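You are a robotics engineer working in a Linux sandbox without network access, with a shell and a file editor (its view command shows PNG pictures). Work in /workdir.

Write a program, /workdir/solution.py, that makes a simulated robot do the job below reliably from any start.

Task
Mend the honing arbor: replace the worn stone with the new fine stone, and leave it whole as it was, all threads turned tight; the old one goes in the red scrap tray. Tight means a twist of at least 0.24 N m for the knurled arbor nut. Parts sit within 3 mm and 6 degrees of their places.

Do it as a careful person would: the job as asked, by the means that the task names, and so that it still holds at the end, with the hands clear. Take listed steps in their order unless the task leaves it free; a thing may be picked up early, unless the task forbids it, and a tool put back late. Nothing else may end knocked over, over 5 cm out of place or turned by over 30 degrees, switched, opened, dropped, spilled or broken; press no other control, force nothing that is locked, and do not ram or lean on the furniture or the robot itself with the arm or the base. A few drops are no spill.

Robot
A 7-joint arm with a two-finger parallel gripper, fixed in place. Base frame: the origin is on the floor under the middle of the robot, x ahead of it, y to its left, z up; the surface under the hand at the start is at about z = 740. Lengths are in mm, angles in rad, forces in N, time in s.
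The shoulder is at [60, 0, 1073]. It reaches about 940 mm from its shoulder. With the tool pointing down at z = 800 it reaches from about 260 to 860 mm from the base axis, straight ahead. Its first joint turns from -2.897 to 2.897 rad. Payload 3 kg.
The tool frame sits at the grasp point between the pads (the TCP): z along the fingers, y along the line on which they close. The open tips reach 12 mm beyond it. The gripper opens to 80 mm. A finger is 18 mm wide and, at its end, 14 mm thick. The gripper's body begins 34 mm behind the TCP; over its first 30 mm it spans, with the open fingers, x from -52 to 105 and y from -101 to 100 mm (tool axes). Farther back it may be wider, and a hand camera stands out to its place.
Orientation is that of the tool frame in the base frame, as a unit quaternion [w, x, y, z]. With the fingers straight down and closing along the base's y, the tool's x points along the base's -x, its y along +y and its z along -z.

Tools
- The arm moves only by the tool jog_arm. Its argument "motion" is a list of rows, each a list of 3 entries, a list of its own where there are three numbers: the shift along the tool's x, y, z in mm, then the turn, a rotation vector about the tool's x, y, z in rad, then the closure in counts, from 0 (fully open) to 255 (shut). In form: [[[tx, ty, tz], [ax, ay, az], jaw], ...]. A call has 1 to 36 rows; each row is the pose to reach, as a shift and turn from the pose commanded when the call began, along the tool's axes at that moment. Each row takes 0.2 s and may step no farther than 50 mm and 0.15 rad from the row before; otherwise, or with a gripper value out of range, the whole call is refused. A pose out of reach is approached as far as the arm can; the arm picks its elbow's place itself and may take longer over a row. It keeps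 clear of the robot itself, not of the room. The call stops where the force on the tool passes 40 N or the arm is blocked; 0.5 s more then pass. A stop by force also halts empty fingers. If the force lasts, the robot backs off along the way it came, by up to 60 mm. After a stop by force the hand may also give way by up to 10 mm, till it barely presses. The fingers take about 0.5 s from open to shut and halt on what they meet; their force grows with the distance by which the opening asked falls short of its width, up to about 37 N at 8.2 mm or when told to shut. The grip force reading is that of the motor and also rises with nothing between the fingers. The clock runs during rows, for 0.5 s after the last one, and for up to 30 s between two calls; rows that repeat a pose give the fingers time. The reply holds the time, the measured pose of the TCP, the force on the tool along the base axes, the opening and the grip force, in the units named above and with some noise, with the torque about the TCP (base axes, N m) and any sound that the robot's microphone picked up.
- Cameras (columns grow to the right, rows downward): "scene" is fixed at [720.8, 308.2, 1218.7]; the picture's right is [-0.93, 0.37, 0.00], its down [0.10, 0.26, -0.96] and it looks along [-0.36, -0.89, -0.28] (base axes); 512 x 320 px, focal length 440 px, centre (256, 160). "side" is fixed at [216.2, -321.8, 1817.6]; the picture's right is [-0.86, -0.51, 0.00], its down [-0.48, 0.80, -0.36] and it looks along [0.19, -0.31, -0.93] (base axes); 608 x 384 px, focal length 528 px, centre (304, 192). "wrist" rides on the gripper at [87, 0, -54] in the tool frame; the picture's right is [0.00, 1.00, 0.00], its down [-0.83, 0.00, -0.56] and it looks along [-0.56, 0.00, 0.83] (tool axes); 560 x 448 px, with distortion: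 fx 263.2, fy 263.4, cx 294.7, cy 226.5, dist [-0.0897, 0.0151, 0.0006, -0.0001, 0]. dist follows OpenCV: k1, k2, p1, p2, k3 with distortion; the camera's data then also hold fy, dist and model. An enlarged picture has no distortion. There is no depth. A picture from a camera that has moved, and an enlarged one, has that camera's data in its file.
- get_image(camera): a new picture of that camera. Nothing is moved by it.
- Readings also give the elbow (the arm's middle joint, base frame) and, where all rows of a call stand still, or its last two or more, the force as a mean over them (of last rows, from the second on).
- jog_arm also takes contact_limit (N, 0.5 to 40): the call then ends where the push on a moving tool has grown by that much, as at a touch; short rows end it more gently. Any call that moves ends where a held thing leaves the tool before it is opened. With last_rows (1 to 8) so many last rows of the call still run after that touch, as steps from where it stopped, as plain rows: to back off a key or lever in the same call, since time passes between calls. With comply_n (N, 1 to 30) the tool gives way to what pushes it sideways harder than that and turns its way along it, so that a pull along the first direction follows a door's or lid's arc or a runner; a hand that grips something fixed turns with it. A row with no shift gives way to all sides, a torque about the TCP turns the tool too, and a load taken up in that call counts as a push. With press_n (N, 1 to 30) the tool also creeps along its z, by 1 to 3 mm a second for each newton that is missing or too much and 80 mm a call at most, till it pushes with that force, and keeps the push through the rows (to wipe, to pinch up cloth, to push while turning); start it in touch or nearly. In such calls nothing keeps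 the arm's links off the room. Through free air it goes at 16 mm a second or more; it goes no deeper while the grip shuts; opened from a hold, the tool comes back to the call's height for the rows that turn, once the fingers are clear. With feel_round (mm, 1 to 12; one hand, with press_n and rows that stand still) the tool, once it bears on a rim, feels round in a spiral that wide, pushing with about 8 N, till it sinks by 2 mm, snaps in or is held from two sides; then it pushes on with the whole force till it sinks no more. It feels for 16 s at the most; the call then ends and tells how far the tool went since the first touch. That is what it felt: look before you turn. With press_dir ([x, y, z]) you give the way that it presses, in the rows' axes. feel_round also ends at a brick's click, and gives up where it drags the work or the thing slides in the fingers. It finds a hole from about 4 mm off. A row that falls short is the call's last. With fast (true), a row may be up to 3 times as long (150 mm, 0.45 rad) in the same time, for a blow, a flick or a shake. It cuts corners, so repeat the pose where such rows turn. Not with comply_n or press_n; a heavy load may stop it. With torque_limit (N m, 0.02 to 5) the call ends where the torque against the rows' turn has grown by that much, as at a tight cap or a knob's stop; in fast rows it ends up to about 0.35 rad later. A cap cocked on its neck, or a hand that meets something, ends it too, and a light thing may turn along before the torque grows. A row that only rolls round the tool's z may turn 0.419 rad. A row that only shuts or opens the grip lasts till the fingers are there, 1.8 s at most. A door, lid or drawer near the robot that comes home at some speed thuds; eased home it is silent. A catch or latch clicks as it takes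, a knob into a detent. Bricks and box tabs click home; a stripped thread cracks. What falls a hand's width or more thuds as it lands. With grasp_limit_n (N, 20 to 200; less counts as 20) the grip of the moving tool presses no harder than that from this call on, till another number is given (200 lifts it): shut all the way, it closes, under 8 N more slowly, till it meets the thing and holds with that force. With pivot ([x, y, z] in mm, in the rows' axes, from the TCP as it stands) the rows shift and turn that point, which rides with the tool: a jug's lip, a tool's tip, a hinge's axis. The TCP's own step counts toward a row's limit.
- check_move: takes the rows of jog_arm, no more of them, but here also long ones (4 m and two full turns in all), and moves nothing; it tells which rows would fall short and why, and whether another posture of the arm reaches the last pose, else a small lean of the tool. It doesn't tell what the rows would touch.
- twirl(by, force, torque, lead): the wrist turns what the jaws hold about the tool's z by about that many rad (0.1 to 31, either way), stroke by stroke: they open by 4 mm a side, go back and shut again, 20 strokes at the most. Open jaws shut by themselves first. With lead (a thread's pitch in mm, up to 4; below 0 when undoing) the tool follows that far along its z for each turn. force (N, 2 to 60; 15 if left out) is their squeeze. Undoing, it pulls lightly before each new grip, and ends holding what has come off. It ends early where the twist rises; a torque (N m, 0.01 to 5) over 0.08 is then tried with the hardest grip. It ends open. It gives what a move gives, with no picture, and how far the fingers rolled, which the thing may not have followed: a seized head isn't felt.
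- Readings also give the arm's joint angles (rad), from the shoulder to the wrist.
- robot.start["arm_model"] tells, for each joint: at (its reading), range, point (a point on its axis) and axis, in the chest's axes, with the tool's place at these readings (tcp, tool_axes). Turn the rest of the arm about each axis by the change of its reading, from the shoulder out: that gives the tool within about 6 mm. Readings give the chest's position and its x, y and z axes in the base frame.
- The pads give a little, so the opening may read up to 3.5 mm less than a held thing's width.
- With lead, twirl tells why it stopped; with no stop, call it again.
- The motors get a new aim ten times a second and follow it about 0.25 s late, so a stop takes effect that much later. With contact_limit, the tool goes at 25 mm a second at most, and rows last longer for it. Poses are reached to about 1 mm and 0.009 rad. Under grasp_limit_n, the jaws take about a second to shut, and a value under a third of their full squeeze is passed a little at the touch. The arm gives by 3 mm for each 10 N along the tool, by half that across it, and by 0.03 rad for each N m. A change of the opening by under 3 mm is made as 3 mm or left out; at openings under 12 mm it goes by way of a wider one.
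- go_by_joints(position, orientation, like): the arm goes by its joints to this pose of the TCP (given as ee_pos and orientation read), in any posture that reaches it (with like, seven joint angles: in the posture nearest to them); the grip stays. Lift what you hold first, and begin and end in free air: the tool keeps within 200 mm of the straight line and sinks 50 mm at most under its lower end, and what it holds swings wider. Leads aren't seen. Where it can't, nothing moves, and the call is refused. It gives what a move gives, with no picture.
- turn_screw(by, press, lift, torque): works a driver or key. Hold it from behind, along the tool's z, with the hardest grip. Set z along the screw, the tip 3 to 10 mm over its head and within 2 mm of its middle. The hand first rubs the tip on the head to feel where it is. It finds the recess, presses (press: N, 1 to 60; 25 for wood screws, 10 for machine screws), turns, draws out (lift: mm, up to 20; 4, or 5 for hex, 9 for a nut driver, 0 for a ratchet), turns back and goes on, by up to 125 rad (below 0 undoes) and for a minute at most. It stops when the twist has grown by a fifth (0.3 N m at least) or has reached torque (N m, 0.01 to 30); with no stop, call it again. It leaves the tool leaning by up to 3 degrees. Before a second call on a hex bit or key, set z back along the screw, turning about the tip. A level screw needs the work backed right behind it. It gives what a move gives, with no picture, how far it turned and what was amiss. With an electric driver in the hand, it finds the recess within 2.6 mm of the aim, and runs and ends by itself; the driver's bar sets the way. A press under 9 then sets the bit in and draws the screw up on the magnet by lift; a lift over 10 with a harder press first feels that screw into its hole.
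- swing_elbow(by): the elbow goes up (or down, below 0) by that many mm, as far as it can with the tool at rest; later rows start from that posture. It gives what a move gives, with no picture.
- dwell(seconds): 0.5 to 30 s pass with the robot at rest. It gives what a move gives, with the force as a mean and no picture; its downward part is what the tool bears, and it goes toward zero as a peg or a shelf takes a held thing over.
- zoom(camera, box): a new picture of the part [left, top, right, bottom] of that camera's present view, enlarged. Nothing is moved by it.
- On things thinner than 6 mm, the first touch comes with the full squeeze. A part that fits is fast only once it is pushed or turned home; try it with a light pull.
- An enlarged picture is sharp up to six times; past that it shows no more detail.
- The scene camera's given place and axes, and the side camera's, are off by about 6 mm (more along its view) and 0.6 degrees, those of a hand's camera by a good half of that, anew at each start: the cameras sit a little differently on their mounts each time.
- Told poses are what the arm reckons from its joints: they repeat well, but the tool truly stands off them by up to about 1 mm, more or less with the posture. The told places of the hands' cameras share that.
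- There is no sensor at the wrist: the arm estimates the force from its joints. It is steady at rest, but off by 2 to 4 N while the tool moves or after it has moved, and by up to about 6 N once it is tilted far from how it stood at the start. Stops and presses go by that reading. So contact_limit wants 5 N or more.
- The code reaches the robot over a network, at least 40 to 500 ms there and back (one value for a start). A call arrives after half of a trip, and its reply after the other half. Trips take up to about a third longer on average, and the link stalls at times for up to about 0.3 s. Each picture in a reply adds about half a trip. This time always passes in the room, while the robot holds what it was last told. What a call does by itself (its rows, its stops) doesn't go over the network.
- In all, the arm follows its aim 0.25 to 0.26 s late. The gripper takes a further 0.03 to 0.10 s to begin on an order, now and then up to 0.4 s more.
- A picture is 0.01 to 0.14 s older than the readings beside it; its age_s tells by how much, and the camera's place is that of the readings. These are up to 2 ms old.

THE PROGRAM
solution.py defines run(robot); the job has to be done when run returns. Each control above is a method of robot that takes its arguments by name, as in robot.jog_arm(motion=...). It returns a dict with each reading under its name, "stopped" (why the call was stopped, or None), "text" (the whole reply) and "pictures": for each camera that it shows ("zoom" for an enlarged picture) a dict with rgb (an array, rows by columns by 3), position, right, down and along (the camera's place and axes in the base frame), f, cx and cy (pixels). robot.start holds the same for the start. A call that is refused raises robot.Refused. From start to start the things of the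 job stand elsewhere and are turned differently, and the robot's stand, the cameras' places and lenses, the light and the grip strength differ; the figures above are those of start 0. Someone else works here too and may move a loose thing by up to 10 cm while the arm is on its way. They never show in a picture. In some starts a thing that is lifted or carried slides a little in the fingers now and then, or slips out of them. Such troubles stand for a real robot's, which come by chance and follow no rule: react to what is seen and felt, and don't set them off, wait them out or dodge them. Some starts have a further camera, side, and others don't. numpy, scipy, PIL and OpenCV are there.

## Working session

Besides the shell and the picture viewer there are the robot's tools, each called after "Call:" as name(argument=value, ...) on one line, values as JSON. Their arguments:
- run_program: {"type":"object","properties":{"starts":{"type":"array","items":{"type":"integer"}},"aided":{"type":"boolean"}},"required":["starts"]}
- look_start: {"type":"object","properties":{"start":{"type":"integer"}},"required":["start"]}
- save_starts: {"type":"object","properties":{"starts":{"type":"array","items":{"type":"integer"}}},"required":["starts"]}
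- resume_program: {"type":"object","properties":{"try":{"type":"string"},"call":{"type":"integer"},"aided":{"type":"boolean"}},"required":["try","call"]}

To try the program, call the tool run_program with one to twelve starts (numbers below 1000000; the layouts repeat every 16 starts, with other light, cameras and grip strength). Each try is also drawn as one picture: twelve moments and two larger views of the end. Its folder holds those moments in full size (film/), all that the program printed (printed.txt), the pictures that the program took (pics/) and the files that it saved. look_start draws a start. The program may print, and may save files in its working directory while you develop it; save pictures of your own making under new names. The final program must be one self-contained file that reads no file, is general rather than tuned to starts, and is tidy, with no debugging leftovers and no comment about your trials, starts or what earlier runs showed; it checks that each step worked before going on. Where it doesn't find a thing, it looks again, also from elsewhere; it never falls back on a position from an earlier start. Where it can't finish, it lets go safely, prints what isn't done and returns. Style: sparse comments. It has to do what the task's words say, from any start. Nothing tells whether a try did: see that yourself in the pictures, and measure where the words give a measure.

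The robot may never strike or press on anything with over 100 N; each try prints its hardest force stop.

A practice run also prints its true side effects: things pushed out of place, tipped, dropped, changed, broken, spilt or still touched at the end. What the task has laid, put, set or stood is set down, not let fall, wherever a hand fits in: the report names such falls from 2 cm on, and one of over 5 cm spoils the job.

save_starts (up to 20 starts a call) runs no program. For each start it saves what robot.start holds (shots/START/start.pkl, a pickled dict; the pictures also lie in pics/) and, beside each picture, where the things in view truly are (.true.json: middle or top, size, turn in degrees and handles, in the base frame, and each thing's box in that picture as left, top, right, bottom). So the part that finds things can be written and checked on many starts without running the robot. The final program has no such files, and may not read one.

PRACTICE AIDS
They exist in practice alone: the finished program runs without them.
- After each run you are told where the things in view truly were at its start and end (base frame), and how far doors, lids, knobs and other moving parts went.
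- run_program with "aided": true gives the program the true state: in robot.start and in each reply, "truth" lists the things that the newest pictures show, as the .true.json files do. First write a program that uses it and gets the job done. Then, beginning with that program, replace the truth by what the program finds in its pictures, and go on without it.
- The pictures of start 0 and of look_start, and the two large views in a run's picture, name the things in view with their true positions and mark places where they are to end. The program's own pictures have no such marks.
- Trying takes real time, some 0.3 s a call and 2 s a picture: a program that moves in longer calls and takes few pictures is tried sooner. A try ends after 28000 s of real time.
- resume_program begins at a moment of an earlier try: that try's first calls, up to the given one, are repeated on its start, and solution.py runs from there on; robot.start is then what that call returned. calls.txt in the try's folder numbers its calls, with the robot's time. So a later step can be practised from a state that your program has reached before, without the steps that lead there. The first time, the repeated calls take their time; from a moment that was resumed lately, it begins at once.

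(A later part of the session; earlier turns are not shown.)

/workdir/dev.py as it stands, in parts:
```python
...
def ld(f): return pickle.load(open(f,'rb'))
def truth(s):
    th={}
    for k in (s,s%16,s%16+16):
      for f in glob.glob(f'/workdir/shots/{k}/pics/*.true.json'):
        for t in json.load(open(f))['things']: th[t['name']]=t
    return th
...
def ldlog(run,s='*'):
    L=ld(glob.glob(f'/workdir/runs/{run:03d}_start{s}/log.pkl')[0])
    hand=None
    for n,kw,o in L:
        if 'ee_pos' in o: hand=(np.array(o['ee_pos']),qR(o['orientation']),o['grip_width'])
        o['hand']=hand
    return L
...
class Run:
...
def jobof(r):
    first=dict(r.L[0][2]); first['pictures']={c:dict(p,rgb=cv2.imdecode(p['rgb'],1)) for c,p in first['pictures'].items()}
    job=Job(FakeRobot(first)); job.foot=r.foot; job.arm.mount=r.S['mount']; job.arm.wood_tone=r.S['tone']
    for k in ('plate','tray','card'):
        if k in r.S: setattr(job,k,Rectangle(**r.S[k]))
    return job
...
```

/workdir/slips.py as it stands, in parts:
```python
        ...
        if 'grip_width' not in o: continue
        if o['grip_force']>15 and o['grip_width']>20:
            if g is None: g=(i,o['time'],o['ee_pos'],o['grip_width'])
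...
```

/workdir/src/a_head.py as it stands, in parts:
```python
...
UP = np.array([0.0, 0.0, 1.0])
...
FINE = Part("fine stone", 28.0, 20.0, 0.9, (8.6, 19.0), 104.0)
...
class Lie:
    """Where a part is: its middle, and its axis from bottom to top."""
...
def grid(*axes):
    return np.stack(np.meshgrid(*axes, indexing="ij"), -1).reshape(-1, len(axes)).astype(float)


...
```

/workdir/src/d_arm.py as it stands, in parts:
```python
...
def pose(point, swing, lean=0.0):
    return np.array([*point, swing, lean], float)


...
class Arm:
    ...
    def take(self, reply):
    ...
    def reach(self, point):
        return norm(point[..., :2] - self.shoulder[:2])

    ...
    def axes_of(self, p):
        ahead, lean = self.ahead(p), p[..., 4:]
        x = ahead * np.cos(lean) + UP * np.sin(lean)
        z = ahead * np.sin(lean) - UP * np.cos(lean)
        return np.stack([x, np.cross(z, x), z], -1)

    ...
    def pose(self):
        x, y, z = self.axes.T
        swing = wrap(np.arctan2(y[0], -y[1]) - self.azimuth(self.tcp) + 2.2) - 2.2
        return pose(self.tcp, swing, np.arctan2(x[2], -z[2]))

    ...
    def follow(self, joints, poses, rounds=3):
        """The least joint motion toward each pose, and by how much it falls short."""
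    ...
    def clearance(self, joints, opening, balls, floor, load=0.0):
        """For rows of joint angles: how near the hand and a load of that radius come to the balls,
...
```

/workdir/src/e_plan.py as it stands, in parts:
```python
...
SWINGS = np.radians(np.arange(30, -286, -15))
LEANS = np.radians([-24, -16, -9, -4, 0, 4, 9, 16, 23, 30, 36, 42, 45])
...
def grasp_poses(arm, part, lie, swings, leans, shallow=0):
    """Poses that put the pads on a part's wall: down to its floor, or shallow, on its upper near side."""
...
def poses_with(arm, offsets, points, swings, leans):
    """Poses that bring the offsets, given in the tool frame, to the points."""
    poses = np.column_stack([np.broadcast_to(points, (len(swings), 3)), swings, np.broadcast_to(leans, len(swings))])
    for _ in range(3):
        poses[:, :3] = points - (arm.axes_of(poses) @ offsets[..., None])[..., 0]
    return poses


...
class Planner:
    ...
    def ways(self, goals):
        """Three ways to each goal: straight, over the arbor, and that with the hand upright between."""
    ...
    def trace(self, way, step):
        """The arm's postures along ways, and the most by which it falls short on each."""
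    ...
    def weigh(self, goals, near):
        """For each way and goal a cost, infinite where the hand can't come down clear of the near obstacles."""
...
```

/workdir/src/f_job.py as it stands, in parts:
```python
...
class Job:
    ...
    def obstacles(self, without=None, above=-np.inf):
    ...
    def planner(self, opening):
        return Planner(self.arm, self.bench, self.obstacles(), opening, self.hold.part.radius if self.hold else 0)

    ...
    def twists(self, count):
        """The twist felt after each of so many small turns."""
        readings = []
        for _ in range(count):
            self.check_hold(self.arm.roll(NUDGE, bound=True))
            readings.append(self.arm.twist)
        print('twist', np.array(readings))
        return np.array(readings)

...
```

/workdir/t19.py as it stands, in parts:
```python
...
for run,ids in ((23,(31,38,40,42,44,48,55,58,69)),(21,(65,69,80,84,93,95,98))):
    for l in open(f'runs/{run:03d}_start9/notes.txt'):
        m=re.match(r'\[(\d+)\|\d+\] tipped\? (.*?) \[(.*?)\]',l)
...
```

```bash
cd /workdir && python3 - <<'E'
from dev import *
for f in sorted(glob.glob('runs/018*/log.pkl')+glob.glob('runs/025*/log.pkl')):
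    L=ld(f)
    g=[o['grip_force'] for n,kw,o in L if 30<o.get('grip_width',0)<37 and o.get('grip_force',0)>15]
    tw=[l.split()[3] for l in open(f.replace('log.pkl','notes.txt')) if 'The twist' in l]
    print(f.split('/')[1],np.median(g),tw,{o.get('heard') for n,kw,o in L}-{None},end='; ')
E
cat > t20.py <<'E'
from dev import *
r=Run(25,14); job=jobof(r); arm=job.arm; arm.take(r.L[199][2])
lie=Lie(np.array([823,451,job.bench+10.]),UP); job.lies={FINE:lie}
print(arm.reach(lie.centre),np.degrees(arm.pose[3:]),job.card.centre)
swings, leans, sides = grid(SWINGS, LEANS[LEANS > 0.39], [-47, 47]).T
corners = np.column_stack([np.full(len(sides), -9), sides, np.full(len(sides), 12)])
P=job.planner(80); near=job.obstacles(FINE,above=job.bench)
H=poses_with(arm,corners,lie.centre+6*UP,swings,leans)
def report(H,tag):
  c0=P.weigh(H,near[:0]).min(0)
  for k in np.flatnonzero(np.isfinite(c0)):
    J,_=P.trace(P.ways(H[[k]])[0],30); J=J[-1]
    g=[arm.clearance(J,80,near[i:i+1],job.bench)[0] for i in range(0,len(near))] if 0 else None
    gap=arm.clearance(J,80,near,job.bench)[0]
    if gap>-8: print(tag[k],np.degrees(H[k,3:]).round(),gap.round(1),J[0,3].round(2),end=' | ')
  print()
report(H,sides)
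G=grid(SWINGS,LEANS,[0,1]); report(grasp_poses(arm,FINE,lie,*G.T),G[:,2])
E
python3 t20.py
```

```text
018_start0 37.0 ['0.36'] set(); 018_start13 32.9 ['0.39'] set(); 018_start14 35.0 [] {'thud'}; 018_start2 32.1 [] set(); 025_start10 41.0 ['0.77'] set(); 025_start12 42.1 ['0.36'] {'thud'}; 025_start14 35.1 [] set(); 025_start15 39.0 ['0.26', '0.65'] set(); 025_start2 32.0 ['0.22', '0.35'] {'thud'}; 025_start7 39.9 ['0.54'] set(); 886.2729884183541 [-0.02 31.44] [877.95 653.95 871.83]
```

```bash
cd /workdir && cat > t20.py <<'E'
from dev import *
r=Run(25,14); job=jobof(r); arm=job.arm; arm.take(r.L[199][2])
lie=Lie(np.array([823,451,job.bench+10.]),UP); job.lies={FINE:lie}
print(arm.joints)
swings, leans, sides = grid(SWINGS, LEANS[LEANS > 0.39], [-47, 47]).T
corners = np.column_stack([np.full(len(sides), -9), sides, np.full(len(sides), 12)])
P=job.planner(80); near=job.obstacles(FINE,above=job.bench)
H=poses_with(arm,corners,lie.centre+6*UP,swings,leans)
def report(H,tag):
  J,w=P.trace(P.ways(H)[0],30); J=J[-1]; J,short=arm.follow(J,H,6)
  gaps=arm.clearance(J,80,near,job.bench)
  for k in np.argsort(-(np.minimum(gaps,10)-short))[:8]:
    g=[arm.clearance(J[[k]],80,near[i:i+1],0)[0] for i in range(0,len(near))]; b=near[np.argmin(g)]
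    print(tag[k],np.degrees(H[k,3:]).round(),'gap',gaps[k].round(1),'short',short[k].round(1),J[k],(b-[*job.foot,0]).round(),((b[:3]-H[k,:3])@arm.axes_of(H[k])).round())
  print()
report(H,sides)
G=grid(SWINGS,LEANS,[0,1]); report(grasp_poses(arm,FINE,lie,*G.T),G[:,2])
print(arm.limits.T)
E
python3 t20.py; python3 -c "
from dev import *
print([ (s,truth(s)['fine stone']['centre'][:2],truth(s)['worn stone']['centre'][:2]) for s in (14,)])"
```

```text
[ 1.25  0.35 -0.66  1.85  0.41  0.48 -3.41]
47.0 [15. 45.] gap -25.3 short 0.9 [ 0.36  1.39  0.4   0.96 -0.09  0.1  -3.62] [  0.   0. 140.   8.] [ -23.  -75. -177.]
47.0 [30. 42.] gap -11.0 short 17.6 [ 0.08  1.56  0.92  0.92 -0.74  0.38 -3.62] [  0.   0. 161.   6.] [   8. -107. -168.]
47.0 [30. 45.] gap -11.0 short 18.2 [ 0.04  1.6   0.99  0.94 -0.81  0.34 -3.62] [13. 16. 80. 12.] [ -26. -103.  -95.]
47.0 [15. 42.] gap -30.7 short 1.3 [ 0.4   1.38  0.33  0.93 -0.02  0.17 -3.62] [  0.   0. 140.   8.] [ -33.  -75. -176.]
-47.0 [15. 42.] gap -27.1 short 8.7 [ 0.36  1.51  0.3   0.64  0.02  0.32 -3.62] [  0.   0. 161.   6.] [ -27. -153. -200.]
47.0 [30. 36.] gap -23.0 short 18.8 [ 0.16  1.5   0.8   0.85 -0.6   0.49 -3.62] [  0.   0. 161.   6.] [ -11. -107. -169.]
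47.0 [ 0. 36.] gap -42.1 short 0.0 [ 0.74  1.54 -0.41  0.59  0.61  0.45 -3.35] [  0.   0. 158.   6.] [ -63.  -34. -203.]
-47.0 [-45.  36.] gap -42.5 short 0.0 [ 0.95  1.54 -0.91  0.81  0.52  0.65 -2.23] [  0.   0. 140.   8.] [ -74.   32. -189.]

1.0 [-150.  -24.] gap -5.8 short 33.0 [ 0.58  1.37 -0.17  0.71  0.51  0.78 -0.78] [  0.   0. 161.   6.] [  45.  147. -168.]
1.0 [15. 45.] gap -38.1 short 1.8 [ 0.33  1.46  0.41  0.84 -0.09  0.15 -3.62] [  0.   0. 140.   8.] [ -20. -113. -181.]
1.0 [-180.  -16.] gap 0.7 short 42.4 [ 0.64  1.42 -0.27  0.55  0.31  0.93 -0.05] [  0.   0. 161.   6.] [ 125.   72. -177.]
1.0 [ 0. 45.] gap -43.5 short 0.0 [ 0.67  1.45 -0.21  0.81  0.58  0.12 -3.5 ] [  0.   0. 125.   8.] [ -48.  -72. -188.]
1.0 [15. 42.] gap -43.3 short 2.2 [ 0.37  1.44  0.33  0.81 -0.02  0.22 -3.62] [  0.   0. 155.   6.] [ -20. -113. -191.]
1.0 [-15.  42.] gap -45.6 short 0.0 [ 0.84  1.54 -0.64  0.76  0.63  0.28 -2.95] [-14.   0.  97.   9.] [ -96.  -29. -182.]
0.0 [15. 45.] gap -42.9 short 3.5 [ 0.35  1.54  0.43  0.71 -0.11  0.2  -3.62] [  0.   0. 135.   8.] [ -20. -114. -187.]
1.0 [-30.  42.] gap -46.9 short 0.0 [ 0.88  1.64 -0.89  0.64  0.54  0.48 -2.44] [  0.   0. 155.   6.] [ -48.   23. -216.]

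[[-2.86 -1.73 -2.86  0.1  -2.86 -0.58 -3.65]
 [ 2.86  1.73  2.86  3.04  2.86  3.12  2.08]]
[(14, [823.0, 451.0], [636.0, 424.0])]
```

```bash
cd /workdir && ls && wc -l src/*.py && cat src/a_head.py src/d_arm.py src/e_plan.py
```

```text
__pycache__
build.sh
dev.py
devlog.py
ed.py
lib0.py
mont.py
pics
resume_head.py
runs
shots
slips.py
solution.py
src
start0
summ.py
t1.py
t10.py
t11.py
t12.py
t13.py
t14.py
t15.py
t16.py
t17.py
t18.py
t19.py
t2.py
t20.py
t3.py
t4.py
t5.py
t6.py
t7.py
t8.py
t9.py
tile.py
v
x.py
  145 src/a_head.py
  237 src/b_view.py
  169 src/c_find.py
  203 src/d_arm.py
  114 src/e_plan.py
  676 src/f_job.py
 1544 total
"""Mend the honing arbor: swap the worn stone for the fine one and scrap the worn one.

Lengths are in mm, in the base frame.
"""
from contextlib import suppress
from dataclasses import dataclass

import cv2
import numpy as np
from scipy import ndimage
from scipy.spatial.transform import Rotation

UP = np.array([0.0, 0.0, 1.0])
NOMINAL_BENCH = 740.0


class Mishap(Exception):
    """A step went wrong and can be tried again."""


class Trouble(Exception):
    """The job cannot go on."""


@dataclass(frozen=True)
class Part:
    name: str
    radius: float
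    height: float
    chamfer: float
    marks: tuple  # radii of the circles seen on its top face
    seat: float  # height of its underside over the bench when on the arbor
    collar: tuple = (0.0, 0.0)  # radius and height of a narrower step on its underside


NUT = Part("nut", 17.8, 16.6, 0.9, (6.25,), 152.0, (11.9, 3.9))
SLEEVE = Part("sleeve", 14.0, 18.0, 0.6, (9.15,), 134.0)
FLANGE = Part("flange", 21.0, 10.0, 1.0, (9.15,), 124.0)
WORN = Part("worn stone", 28.0, 20.0, 0.9, (8.6, 19.0), 104.0)
FINE = Part("fine stone", 28.0, 20.0, 0.9, (8.6, 19.0), 104.0)
SPACER = Part("spacer", 19.0, 14.0, 0.8, (), 90.0)
COARSE = Part("coarse stone", 28.0, 20.0, 1.0, (), 70.0)

SHAFT_TOP = 166.5
PITCH = 1.75
PLATE_TOP = 13.0
TRAY_RIM, TRAY_FLOOR = 30.0, 4.0
CARD_HALVES, CARD_SLOPE = np.array([210.0, 148.0]), 1.08


@dataclass
class Rectangle:
    centre: np.ndarray
    sides: np.ndarray  # two unit vectors
    halves: np.ndarray

    def holds(self, point, margin=0.0):
        return bool((np.abs(self.sides @ (point - self.centre)) < self.halves - margin).all())

    def hides(self, eye, points, margin):
        normal, rays = np.cross(*self.sides), points - eye
        share = (self.centre - eye) @ normal / (rays @ normal + 1e-9)
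        crossings = (eye + share[..., None] * rays - self.centre) @ self.sides.T
        return (share > 0) & (share < 1) & (np.abs(crossings) < self.halves - margin).all(-1)

    def ticks(self, gap, margin):
        return [np.linspace(-half, half, int(2 * half / gap) + 2) for half in self.halves - margin]

    def face(self, gap, margin=0.0):
        return self.centre + grid(*self.ticks(gap, margin)) @ self.sides

    def border(self, gap, margin=0.0):
        us, vs = self.ticks(gap, margin)
        return self.centre + np.vstack([grid(us, vs[[0, -1]]), grid(us[[0, -1]], vs[1:-1])]) @ self.sides


@dataclass
class Lie:
    """Where a part is: its middle, and its axis from bottom to top."""
    centre: np.ndarray
    axis: np.ndarray

    @property
    def tilt(self):
        return np.arctan2(norm(self.axis[:2]), self.axis[2])

    @property
    def bearing(self):
        return np.arctan2(self.axis[1], self.axis[0])

    @property
    def flat(self):
        return norm(self.axis[:2]) < 0.1

    @property
    def axes(self):
        return turn(UP * self.bearing) @ turn([0, self.tilt, 0]) @ turn(-UP * self.bearing)


def turn(rotvec):
    return Rotation.from_rotvec(rotvec).as_matrix()


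def rotvec(matrix):
    return Rotation.from_matrix(matrix).as_rotvec()


def norm(v):
    return np.sqrt(np.einsum("...i,...i", v, v))


def wrap(angle):
    return (angle + np.pi) % (2 * np.pi) - np.pi


def heading(angle):
    return np.stack([np.cos(angle), np.sin(angle), np.zeros_like(angle, float)], -1)


def tipped(toward, angle):
    return UP * np.cos(angle) + toward * np.sin(angle)


def at_height(point, z):
    return np.array([point[0], point[1], z], float)


def circle(radius, z, n):
    return heading(np.arange(n) * 2 * np.pi / n) * radius + UP * z


def grid(*axes):
    return np.stack(np.meshgrid(*axes, indexing="ij"), -1).reshape(-1, len(axes)).astype(float)


def span(reach, step):
    n = int(round(reach / step))
    return np.arange(-n, n + 1) * step


def depth(part, tilt):
    """How far a tilted part reaches below its middle."""
    return part.radius * np.abs(np.sin(tilt)) + part.height / 2 * np.abs(np.cos(tilt))


# ---------------------------------------------------------------- the arm
# A pose is (x, y, z, swing, lean). At swing 0 the hand's camera points away from the
# shoulder; lean tips the fingers toward the camera's side and so raises the camera.

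CAMERA_OUT, CAMERA_IN = 0.0, -np.pi
OPEN, SHUT = 0, 255


def pose(point, swing, lean=0.0):
    return np.array([*point, swing, lean], float)


def raised(p, z):
    p = np.array(p, float)
    p[..., 2] = z
    return p


def jaw_for(opening):
    return int(np.clip(round(255 * (1 - opening / 80)), 0, SHUT))


class Arm:
    def __init__(self, robot):
        self.robot = robot
        model = robot.start["arm_model"]
        chest = np.array(robot.start["chest position"])
        self.zero = np.array(model["at"])
        self.limits = np.array(model["range"])
        self.pivots = np.array(model["point"]) + chest
        self.spindles = np.array(model["axis"]) / norm(np.array(model["axis"]))[:, None]
        self.shoulder = self.pivots[1]
        self.jaw = OPEN
        self.mount = np.zeros(6)
        self.wood_tone = None
        self.take(robot.start)
        self.home = self.aim = (self.tcp, self.axes)
        lens = View(robot.start["pictures"]["wrist"])
        self.lens_offset = (lens.eye - self.tcp) @ lens.axes

    def take(self, reply):
        w, x, y, z = reply["orientation"]
        self.tcp = np.array(reply["ee_pos"], float)
        self.axes = Rotation.from_quat([x, y, z, w]).as_matrix()
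        self.joints = np.array(reply["joint angles"])
        self.force = np.array(reply["contact_force"])
        self.twist = reply["wrist_torque"][2]
        self.opening = reply["grip_width"]

    def azimuth(self, point):
        return np.arctan2(point[..., 1] - self.shoulder[1], point[..., 0] - self.shoulder[0])

    def outward(self, point):
        return heading(self.azimuth(point))

    def reach(self, point):
        return norm(point[..., :2] - self.shoulder[:2])

    def ahead(self, p):
        return heading(self.azimuth(p) + p[..., 3])

    def axes_of(self, p):
        ahead, lean = self.ahead(p), p[..., 4:]
        x = ahead * np.cos(lean) + UP * np.sin(lean)
        z = ahead * np.sin(lean) - UP * np.cos(lean)
        return np.stack([x, np.cross(z, x), z], -1)

    @property
    def pose(self):
        x, y, z = self.axes.T
        swing = wrap(np.arctan2(y[0], -y[1]) - self.azimuth(self.tcp) + 2.2) - 2.2
        return pose(self.tcp, swing, np.arctan2(x[2], -z[2]))

    def forward(self, joints):
        """For rows of joint angles: each joint's place and axis, the TCP and the tool's axes."""
        rot, shift = np.tile(np.eye(3), (len(joints), 1, 1)), np.zeros((len(joints), 3))
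        places, spindles = [], []
        for pivot, spindle, angle in zip(self.pivots, self.spindles, (joints - self.zero).T):
            places.append(rot @ pivot + shift)
            spindles.append(rot @ spindle)
            skew = np.cross(np.eye(3), spindle)
            once = rot.reshape(-1, 3) @ skew
            sin, cos = np.sin(angle)[:, None, None], np.cos(angle)[:, None, None]
            rot = rot + sin * once.reshape(rot.shape) + (1 - cos) * (once @ skew).reshape(rot.shape)
            shift = places[-1] - rot @ pivot
        return np.stack(places, 1), np.stack(spindles, 1), rot @ self.home[0] + shift, rot @ self.home[1]

    def follow(self, joints, poses, rounds=3):
        """The least joint motion toward each pose, and by how much it falls short."""
        wanted = self.axes_of(poses)
        for i in range(rounds + 1):
            places, spindles, tcp, axes = self.forward(joints)
            error = np.hstack([poses[:, :3] - tcp, 150 * np.cross(axes, wanted, axis=1).sum(2)])
            if i == rounds:
                return joints, norm(error)
            jt = np.concatenate([np.cross(spindles, tcp[:, None] - places), 300 * spindles], 2)
            step = (jt @ np.linalg.solve(jt.transpose(0, 2, 1) @ jt + 60 * np.eye(6), error[..., None]))[..., 0]
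            step /= np.maximum(1, np.abs(step).max(1, keepdims=True) / 0.3)
            joints = np.clip(joints + step, self.limits[:, 0] + 0.03, self.limits[:, 1] - 0.03)
            joints[:, 3] = np.maximum(joints[:, 3], 0.55)

    def clearance(self, joints, opening, balls, floor, load=0.0):
        """For rows of joint angles: how near the hand and a load of that radius come to the balls,
        and the forearm to them and to the floor."""
        places, spindles, tcp, axes = self.forward(joints)
        centres = balls[:, :3].astype(np.float32)
        local = ((centres - tcp[:, None]) @ axes).astype(np.float32)
        gaps, lowest = norm(local) - load if load else np.inf, np.inf
        for low, high in hand_boxes(opening).astype(np.float32):
            gaps = np.minimum(gaps, norm(local - np.clip(local, low, high)))
        back, side, elbow, wrist = -axes[:, :, 2], spindles[:, 5], places[:, 3], places[:, 5]
        forearm = wrist + 0.35 * (elbow - wrist)
        for a, b, radius in ((tcp + 125 * back, tcp + 207 * back, 48), (tcp + 207 * back, wrist, 57),
                             (wrist + 50 * side, wrist + 85 * side, 62), (wrist + 80 * side, forearm + 40 * side, 60),
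                             (wrist, elbow, 57)):
            rod, to = (b - a)[:, None].astype(np.float32), centres - a[:, None].astype(np.float32)
            t = np.clip((to * rod).sum(-1, keepdims=True) / (rod ** 2).sum(-1, keepdims=True), 0, 1)
            gaps = np.minimum(gaps, norm(to - t * rod) - radius)
            lowest = np.minimum(lowest, np.minimum(a, b)[:, 2] - radius)
        return np.minimum((gaps - balls[:, 3]).min(1, initial=np.inf), lowest - floor - 10)

    def jog(self, rows, bound=False, **options):
        """Runs rows of (shift, turn) and gives the reason if they were cut short.

        A hand that is bound to something fixed stands off its aim, which is then reckoned."""
        motion = [[np.asarray(shift, float).tolist(), np.asarray(spin, float).tolist(), self.jaw]
                  for shift, spin in rows]
        reply = self.robot.jog_arm(motion=motion, **options)
        self.take(reply)
        stopped = reply["stopped"] or ("out of reach" if "out of reach" in reply["text"] else None)
        if bound and not stopped:
            place, axes = self.aim
            self.aim = (place + axes @ rows[-1][0], axes @ turn(rows[-1][1]))
        else:
            self.aim = (self.tcp, self.axes)
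        return stopped

    def move(self, goal, step=35.0, **options):
        """Goes straight to a pose; gives the reason if it was stopped."""
        while True:
            start, (place, axes) = self.pose, self.aim
            askew = rotvec(axes @ self.axes_of(start).T)
            spin = goal[3] - start[3] + wrap(self.azimuth(goal) - self.azimuth(start))
            angle = np.hypot(spin, goal[4] - start[4]) + norm(askew)
            n = int(max(norm(goal[:3] - start[:3]) / step, angle / 0.12)) + 1
            shares = np.arange(1, min(n, 36) + 1)[:, None] / n
            poses = start + shares * (goal - start)
            turns = rotvec(axes.T @ turn((1 - shares) * askew) @ self.axes_of(poses))
            stopped = self.jog(list(zip((poses[:, :3] - place) @ axes, turns)), **options)
            if stopped or n <= 36:
                return stopped

    def swing_round(self, goal):
        """Goes to a pose on an arc round the shoulder."""
        start = self.pose
        angles = [self.azimuth(p) for p in (start, goal)]
        radii = [self.reach(p) for p in (start, goal)]
        for t in np.linspace(0, 1, int(abs(angles[1] - angles[0]) / 0.9) + 2)[1:]:
            p = start + t * (goal - start)
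            p[:2] = (self.shoulder + np.interp(t, [0, 1], radii) * heading(np.interp(t, [0, 1], angles)))[:2]
            self.move(p)

    def roll_room(self, way):
        """How far the tool can turn about its z that way (1 or -1)."""
        joint = abs(self.limits[6, int(way > 0)] - self.joints[6]) - 0.15
        return max(min(joint, way * (self.pose[3] + 2.3) + 2.8), 0)

    def press(self, force, **options):
        return self.jog([(np.zeros(3), np.zeros(3))] * 4, press_n=force, press_dir=(-UP @ self.axes).tolist(),
                        **options)

    def roll(self, angle, lead=0.0, step=0.35, **options):
        """Turns about the tool's z, following a thread of the given lead."""
        angles = np.linspace(0, angle, int(abs(angle) / step) + 2)[1:]
        return self.jog([(UP * a * lead / (2 * np.pi), UP * a) for a in angles], **options)

    def grip(self, jaw):
        self.jaw = jaw
        self.jog([(np.zeros(3), np.zeros(3))] * 2, bound=jaw == SHUT)

    def rest(self):
        self.take(self.robot.dwell(seconds=0.5))

    def view_of(self, picture):
        axes = np.column_stack([picture[k] for k in ("right", "down", "along")])
        picture = dict(picture, position=self.tcp + axes @ self.lens_offset)
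        return View(picture, self.mount, (self.tcp, self.axes, self.opening), self.wood_tone)

    def look(self):
        self.rest()
        return self.view_of(self.robot.get_image(camera="wrist")["pictures"]["wrist"])

    def zoom(self, point, radius):
        """An enlarged wrist picture of a ball round the point."""
        self.rest()
        lens = View(self.robot.start["pictures"]["wrist"], self.mount)
        as_at_start = self.home[0] + self.home[1] @ ((point - self.tcp) @ self.axes)
        half = np.clip(lens.focal[0] * radius / norm(as_at_start - lens.eye), 45, 200) * np.array([1.25, 1])
        middle = np.clip(lens.project(as_at_start), half, lens.size - half)
        box = [int(v) for v in (*(middle - half), *(middle + half))]
        return self.view_of(self.robot.zoom(camera="wrist", box=box)["pictures"]["zoom"])


# ---------------------------------------------------------------- planning

SWINGS = np.radians(np.arange(30, -286, -15))
LEANS = np.radians([-24, -16, -9, -4, 0, 4, 9, 16, 23, 30, 36, 42, 45])
CARRY = 212.0
HOVER = 50.0
MARGIN = 2.0


def balls(points, radius):
    return np.column_stack([points, np.full(len(points), radius)])


def part_balls(part, lie):
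    half = part.height / 2
    return balls(lie.centre + circle(part.radius - 0.7 * half, 0, 14) @ lie.axes.T, half + 2)


def gape(part):
    return 2 * part.radius + 20


def hand_depth(leans):
    """How far the leaning hand reaches below the TCP."""
    boxes, leans = hand_boxes(0), np.reshape(leans, (-1, 1, 1))
    return (boxes[:, 1:, 2] * np.cos(leans) - boxes[:, :, 0] * np.sin(leans)).max((1, 2))


def grasp_poses(arm, part, lie, swings, leans, shallow=0):
    """Poses that put the pads on a part's wall: down to its floor, or shallow, on its upper near side."""
    floor = lie.centre[2] - depth(part, lie.tilt)
    points = lie.centre - 0.17 * part.radius * np.sin(leans)[:, None] * heading(arm.azimuth(lie.centre) + swings)
    points -= np.outer(shallow, 4 * arm.outward(lie.centre))
    points[:, 2] = np.maximum(floor + hand_depth(leans) + 1.4 + shallow * (part.height - 10), lie.centre[2])
    return np.column_stack([points, swings, leans])


def poses_with(arm, offsets, points, swings, leans):
    """Poses that bring the offsets, given in the tool frame, to the points."""
    poses = np.column_stack([np.broadcast_to(points, (len(swings), 3)), swings, np.broadcast_to(leans, len(swings))])
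    for _ in range(3):
        poses[:, :3] = points - (arm.axes_of(poses) @ offsets[..., None])[..., 0]
    return poses


def over(goals, bench):
    """The poses from which goals are reached straight down; at the arbor these lie over the shaft."""
    z = goals[..., 2]
    return raised(goals, np.where(z > bench + SPACER.seat, np.maximum(z, bench + CARRY), z + HOVER))


class Planner:
    """Weighs goals for the hand, and ways to them, against obstacles given as balls."""

    def __init__(self, arm, bench, obstacles, opening, load=0.0):
        self.arm, self.bench, self.obstacles, self.opening, self.load = arm, bench, obstacles, opening, load

    def ways(self, goals):
        """Three ways to each goal: straight, over the arbor, and that with the hand upright between."""
        def high(p):
            return raised(p, np.maximum(p[:, 2], self.bench + CARRY))

        def upright(p):
            p = high(p) * [1, 1, 1, 1, 0]
            p[:, :3] -= self.arm.outward(p) * np.maximum(self.arm.reach(p) - 740, 0)[:, None]
            return p

        start = np.tile(self.arm.pose, (len(goals), 1))
        return [np.array(way) for way in ([start, goals], [start, high(start), high(goals), goals],
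                                          [start, high(start), upright(start), upright(goals), high(goals), goals])]

    def trace(self, way, step):
        """The arm's postures along ways, and the most by which it falls short on each."""
        postures, worst = [np.tile(self.arm.joints, (way.shape[1], 1))], 0
        for a, b in zip(way, way[1:]):
            for poses in np.linspace(a, b, int(norm((b - a) * [1, 1, 1, 150, 200]).max() / step) + 2)[1:]:
                joints, short = self.arm.follow(postures[-1], poses)
                postures.append(joints)
                worst = np.maximum(worst, short)
        return np.array(postures), worst

    def weigh(self, goals, near):
        """For each way and goal a cost, infinite where the hand can't come down clear of the near obstacles."""
        arm, hovers, costs = self.arm, over(goals, self.bench), []
        near = near[norm(near[:, :2] - goals[:, :2].mean(0)) < 400]
        for way in self.ways(hovers):
            postures, worst = self.trace(way, 60)
            joints, gaps = postures[-1], np.where(worst < 3, 25.0, 0.0)
            for poses in np.linspace(hovers, goals, 3):
                joints, short = arm.follow(joints, poses, rounds=6)
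                gaps[short > 0.5] = 0
                free = gaps >= MARGIN
                if free.any():
                    gaps[free] = np.minimum(gaps[free], arm.clearance(joints[free], self.opening, near, self.bench))
            slack = np.minimum(joints - arm.limits[:, 0], arm.limits[:, 1] - joints).min(1)
            strain = np.maximum(0.25 - slack, 0) + np.maximum(0.9 - joints[:, 3], 0)
            effort = 2 * np.abs(joints[:, 4]) + np.abs(goals[:, 3] - arm.pose[3]) + len(way) / 2
            costs.append(np.where(gaps >= MARGIN, 30 * strain + effort - gaps, np.inf))
        return np.array(costs)

    def choose(self, goals, costs):
        """The cheapest goal that has a clear way: its index and the poses up to the one over it, or None."""
        ways = self.ways(over(goals, self.bench))
        for kind, index in zip(*np.unravel_index(np.argsort(costs, None)[:90], costs.shape)):
            if np.isinf(costs[kind, index]):
                break
            postures, worst = self.trace(ways[kind][:, [index]], 15)
            opening = max(self.opening, self.arm.opening)
            gaps = self.arm.clearance(postures[:, 0], opening, self.obstacles, self.bench, self.load)
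            if worst[0] < 2 and gaps[-1] > 0 and gaps.min() >= min(10, gaps[0] - 1, gaps[-1] - 1):
                return index, ways[kind][1:, index]
        return None
```

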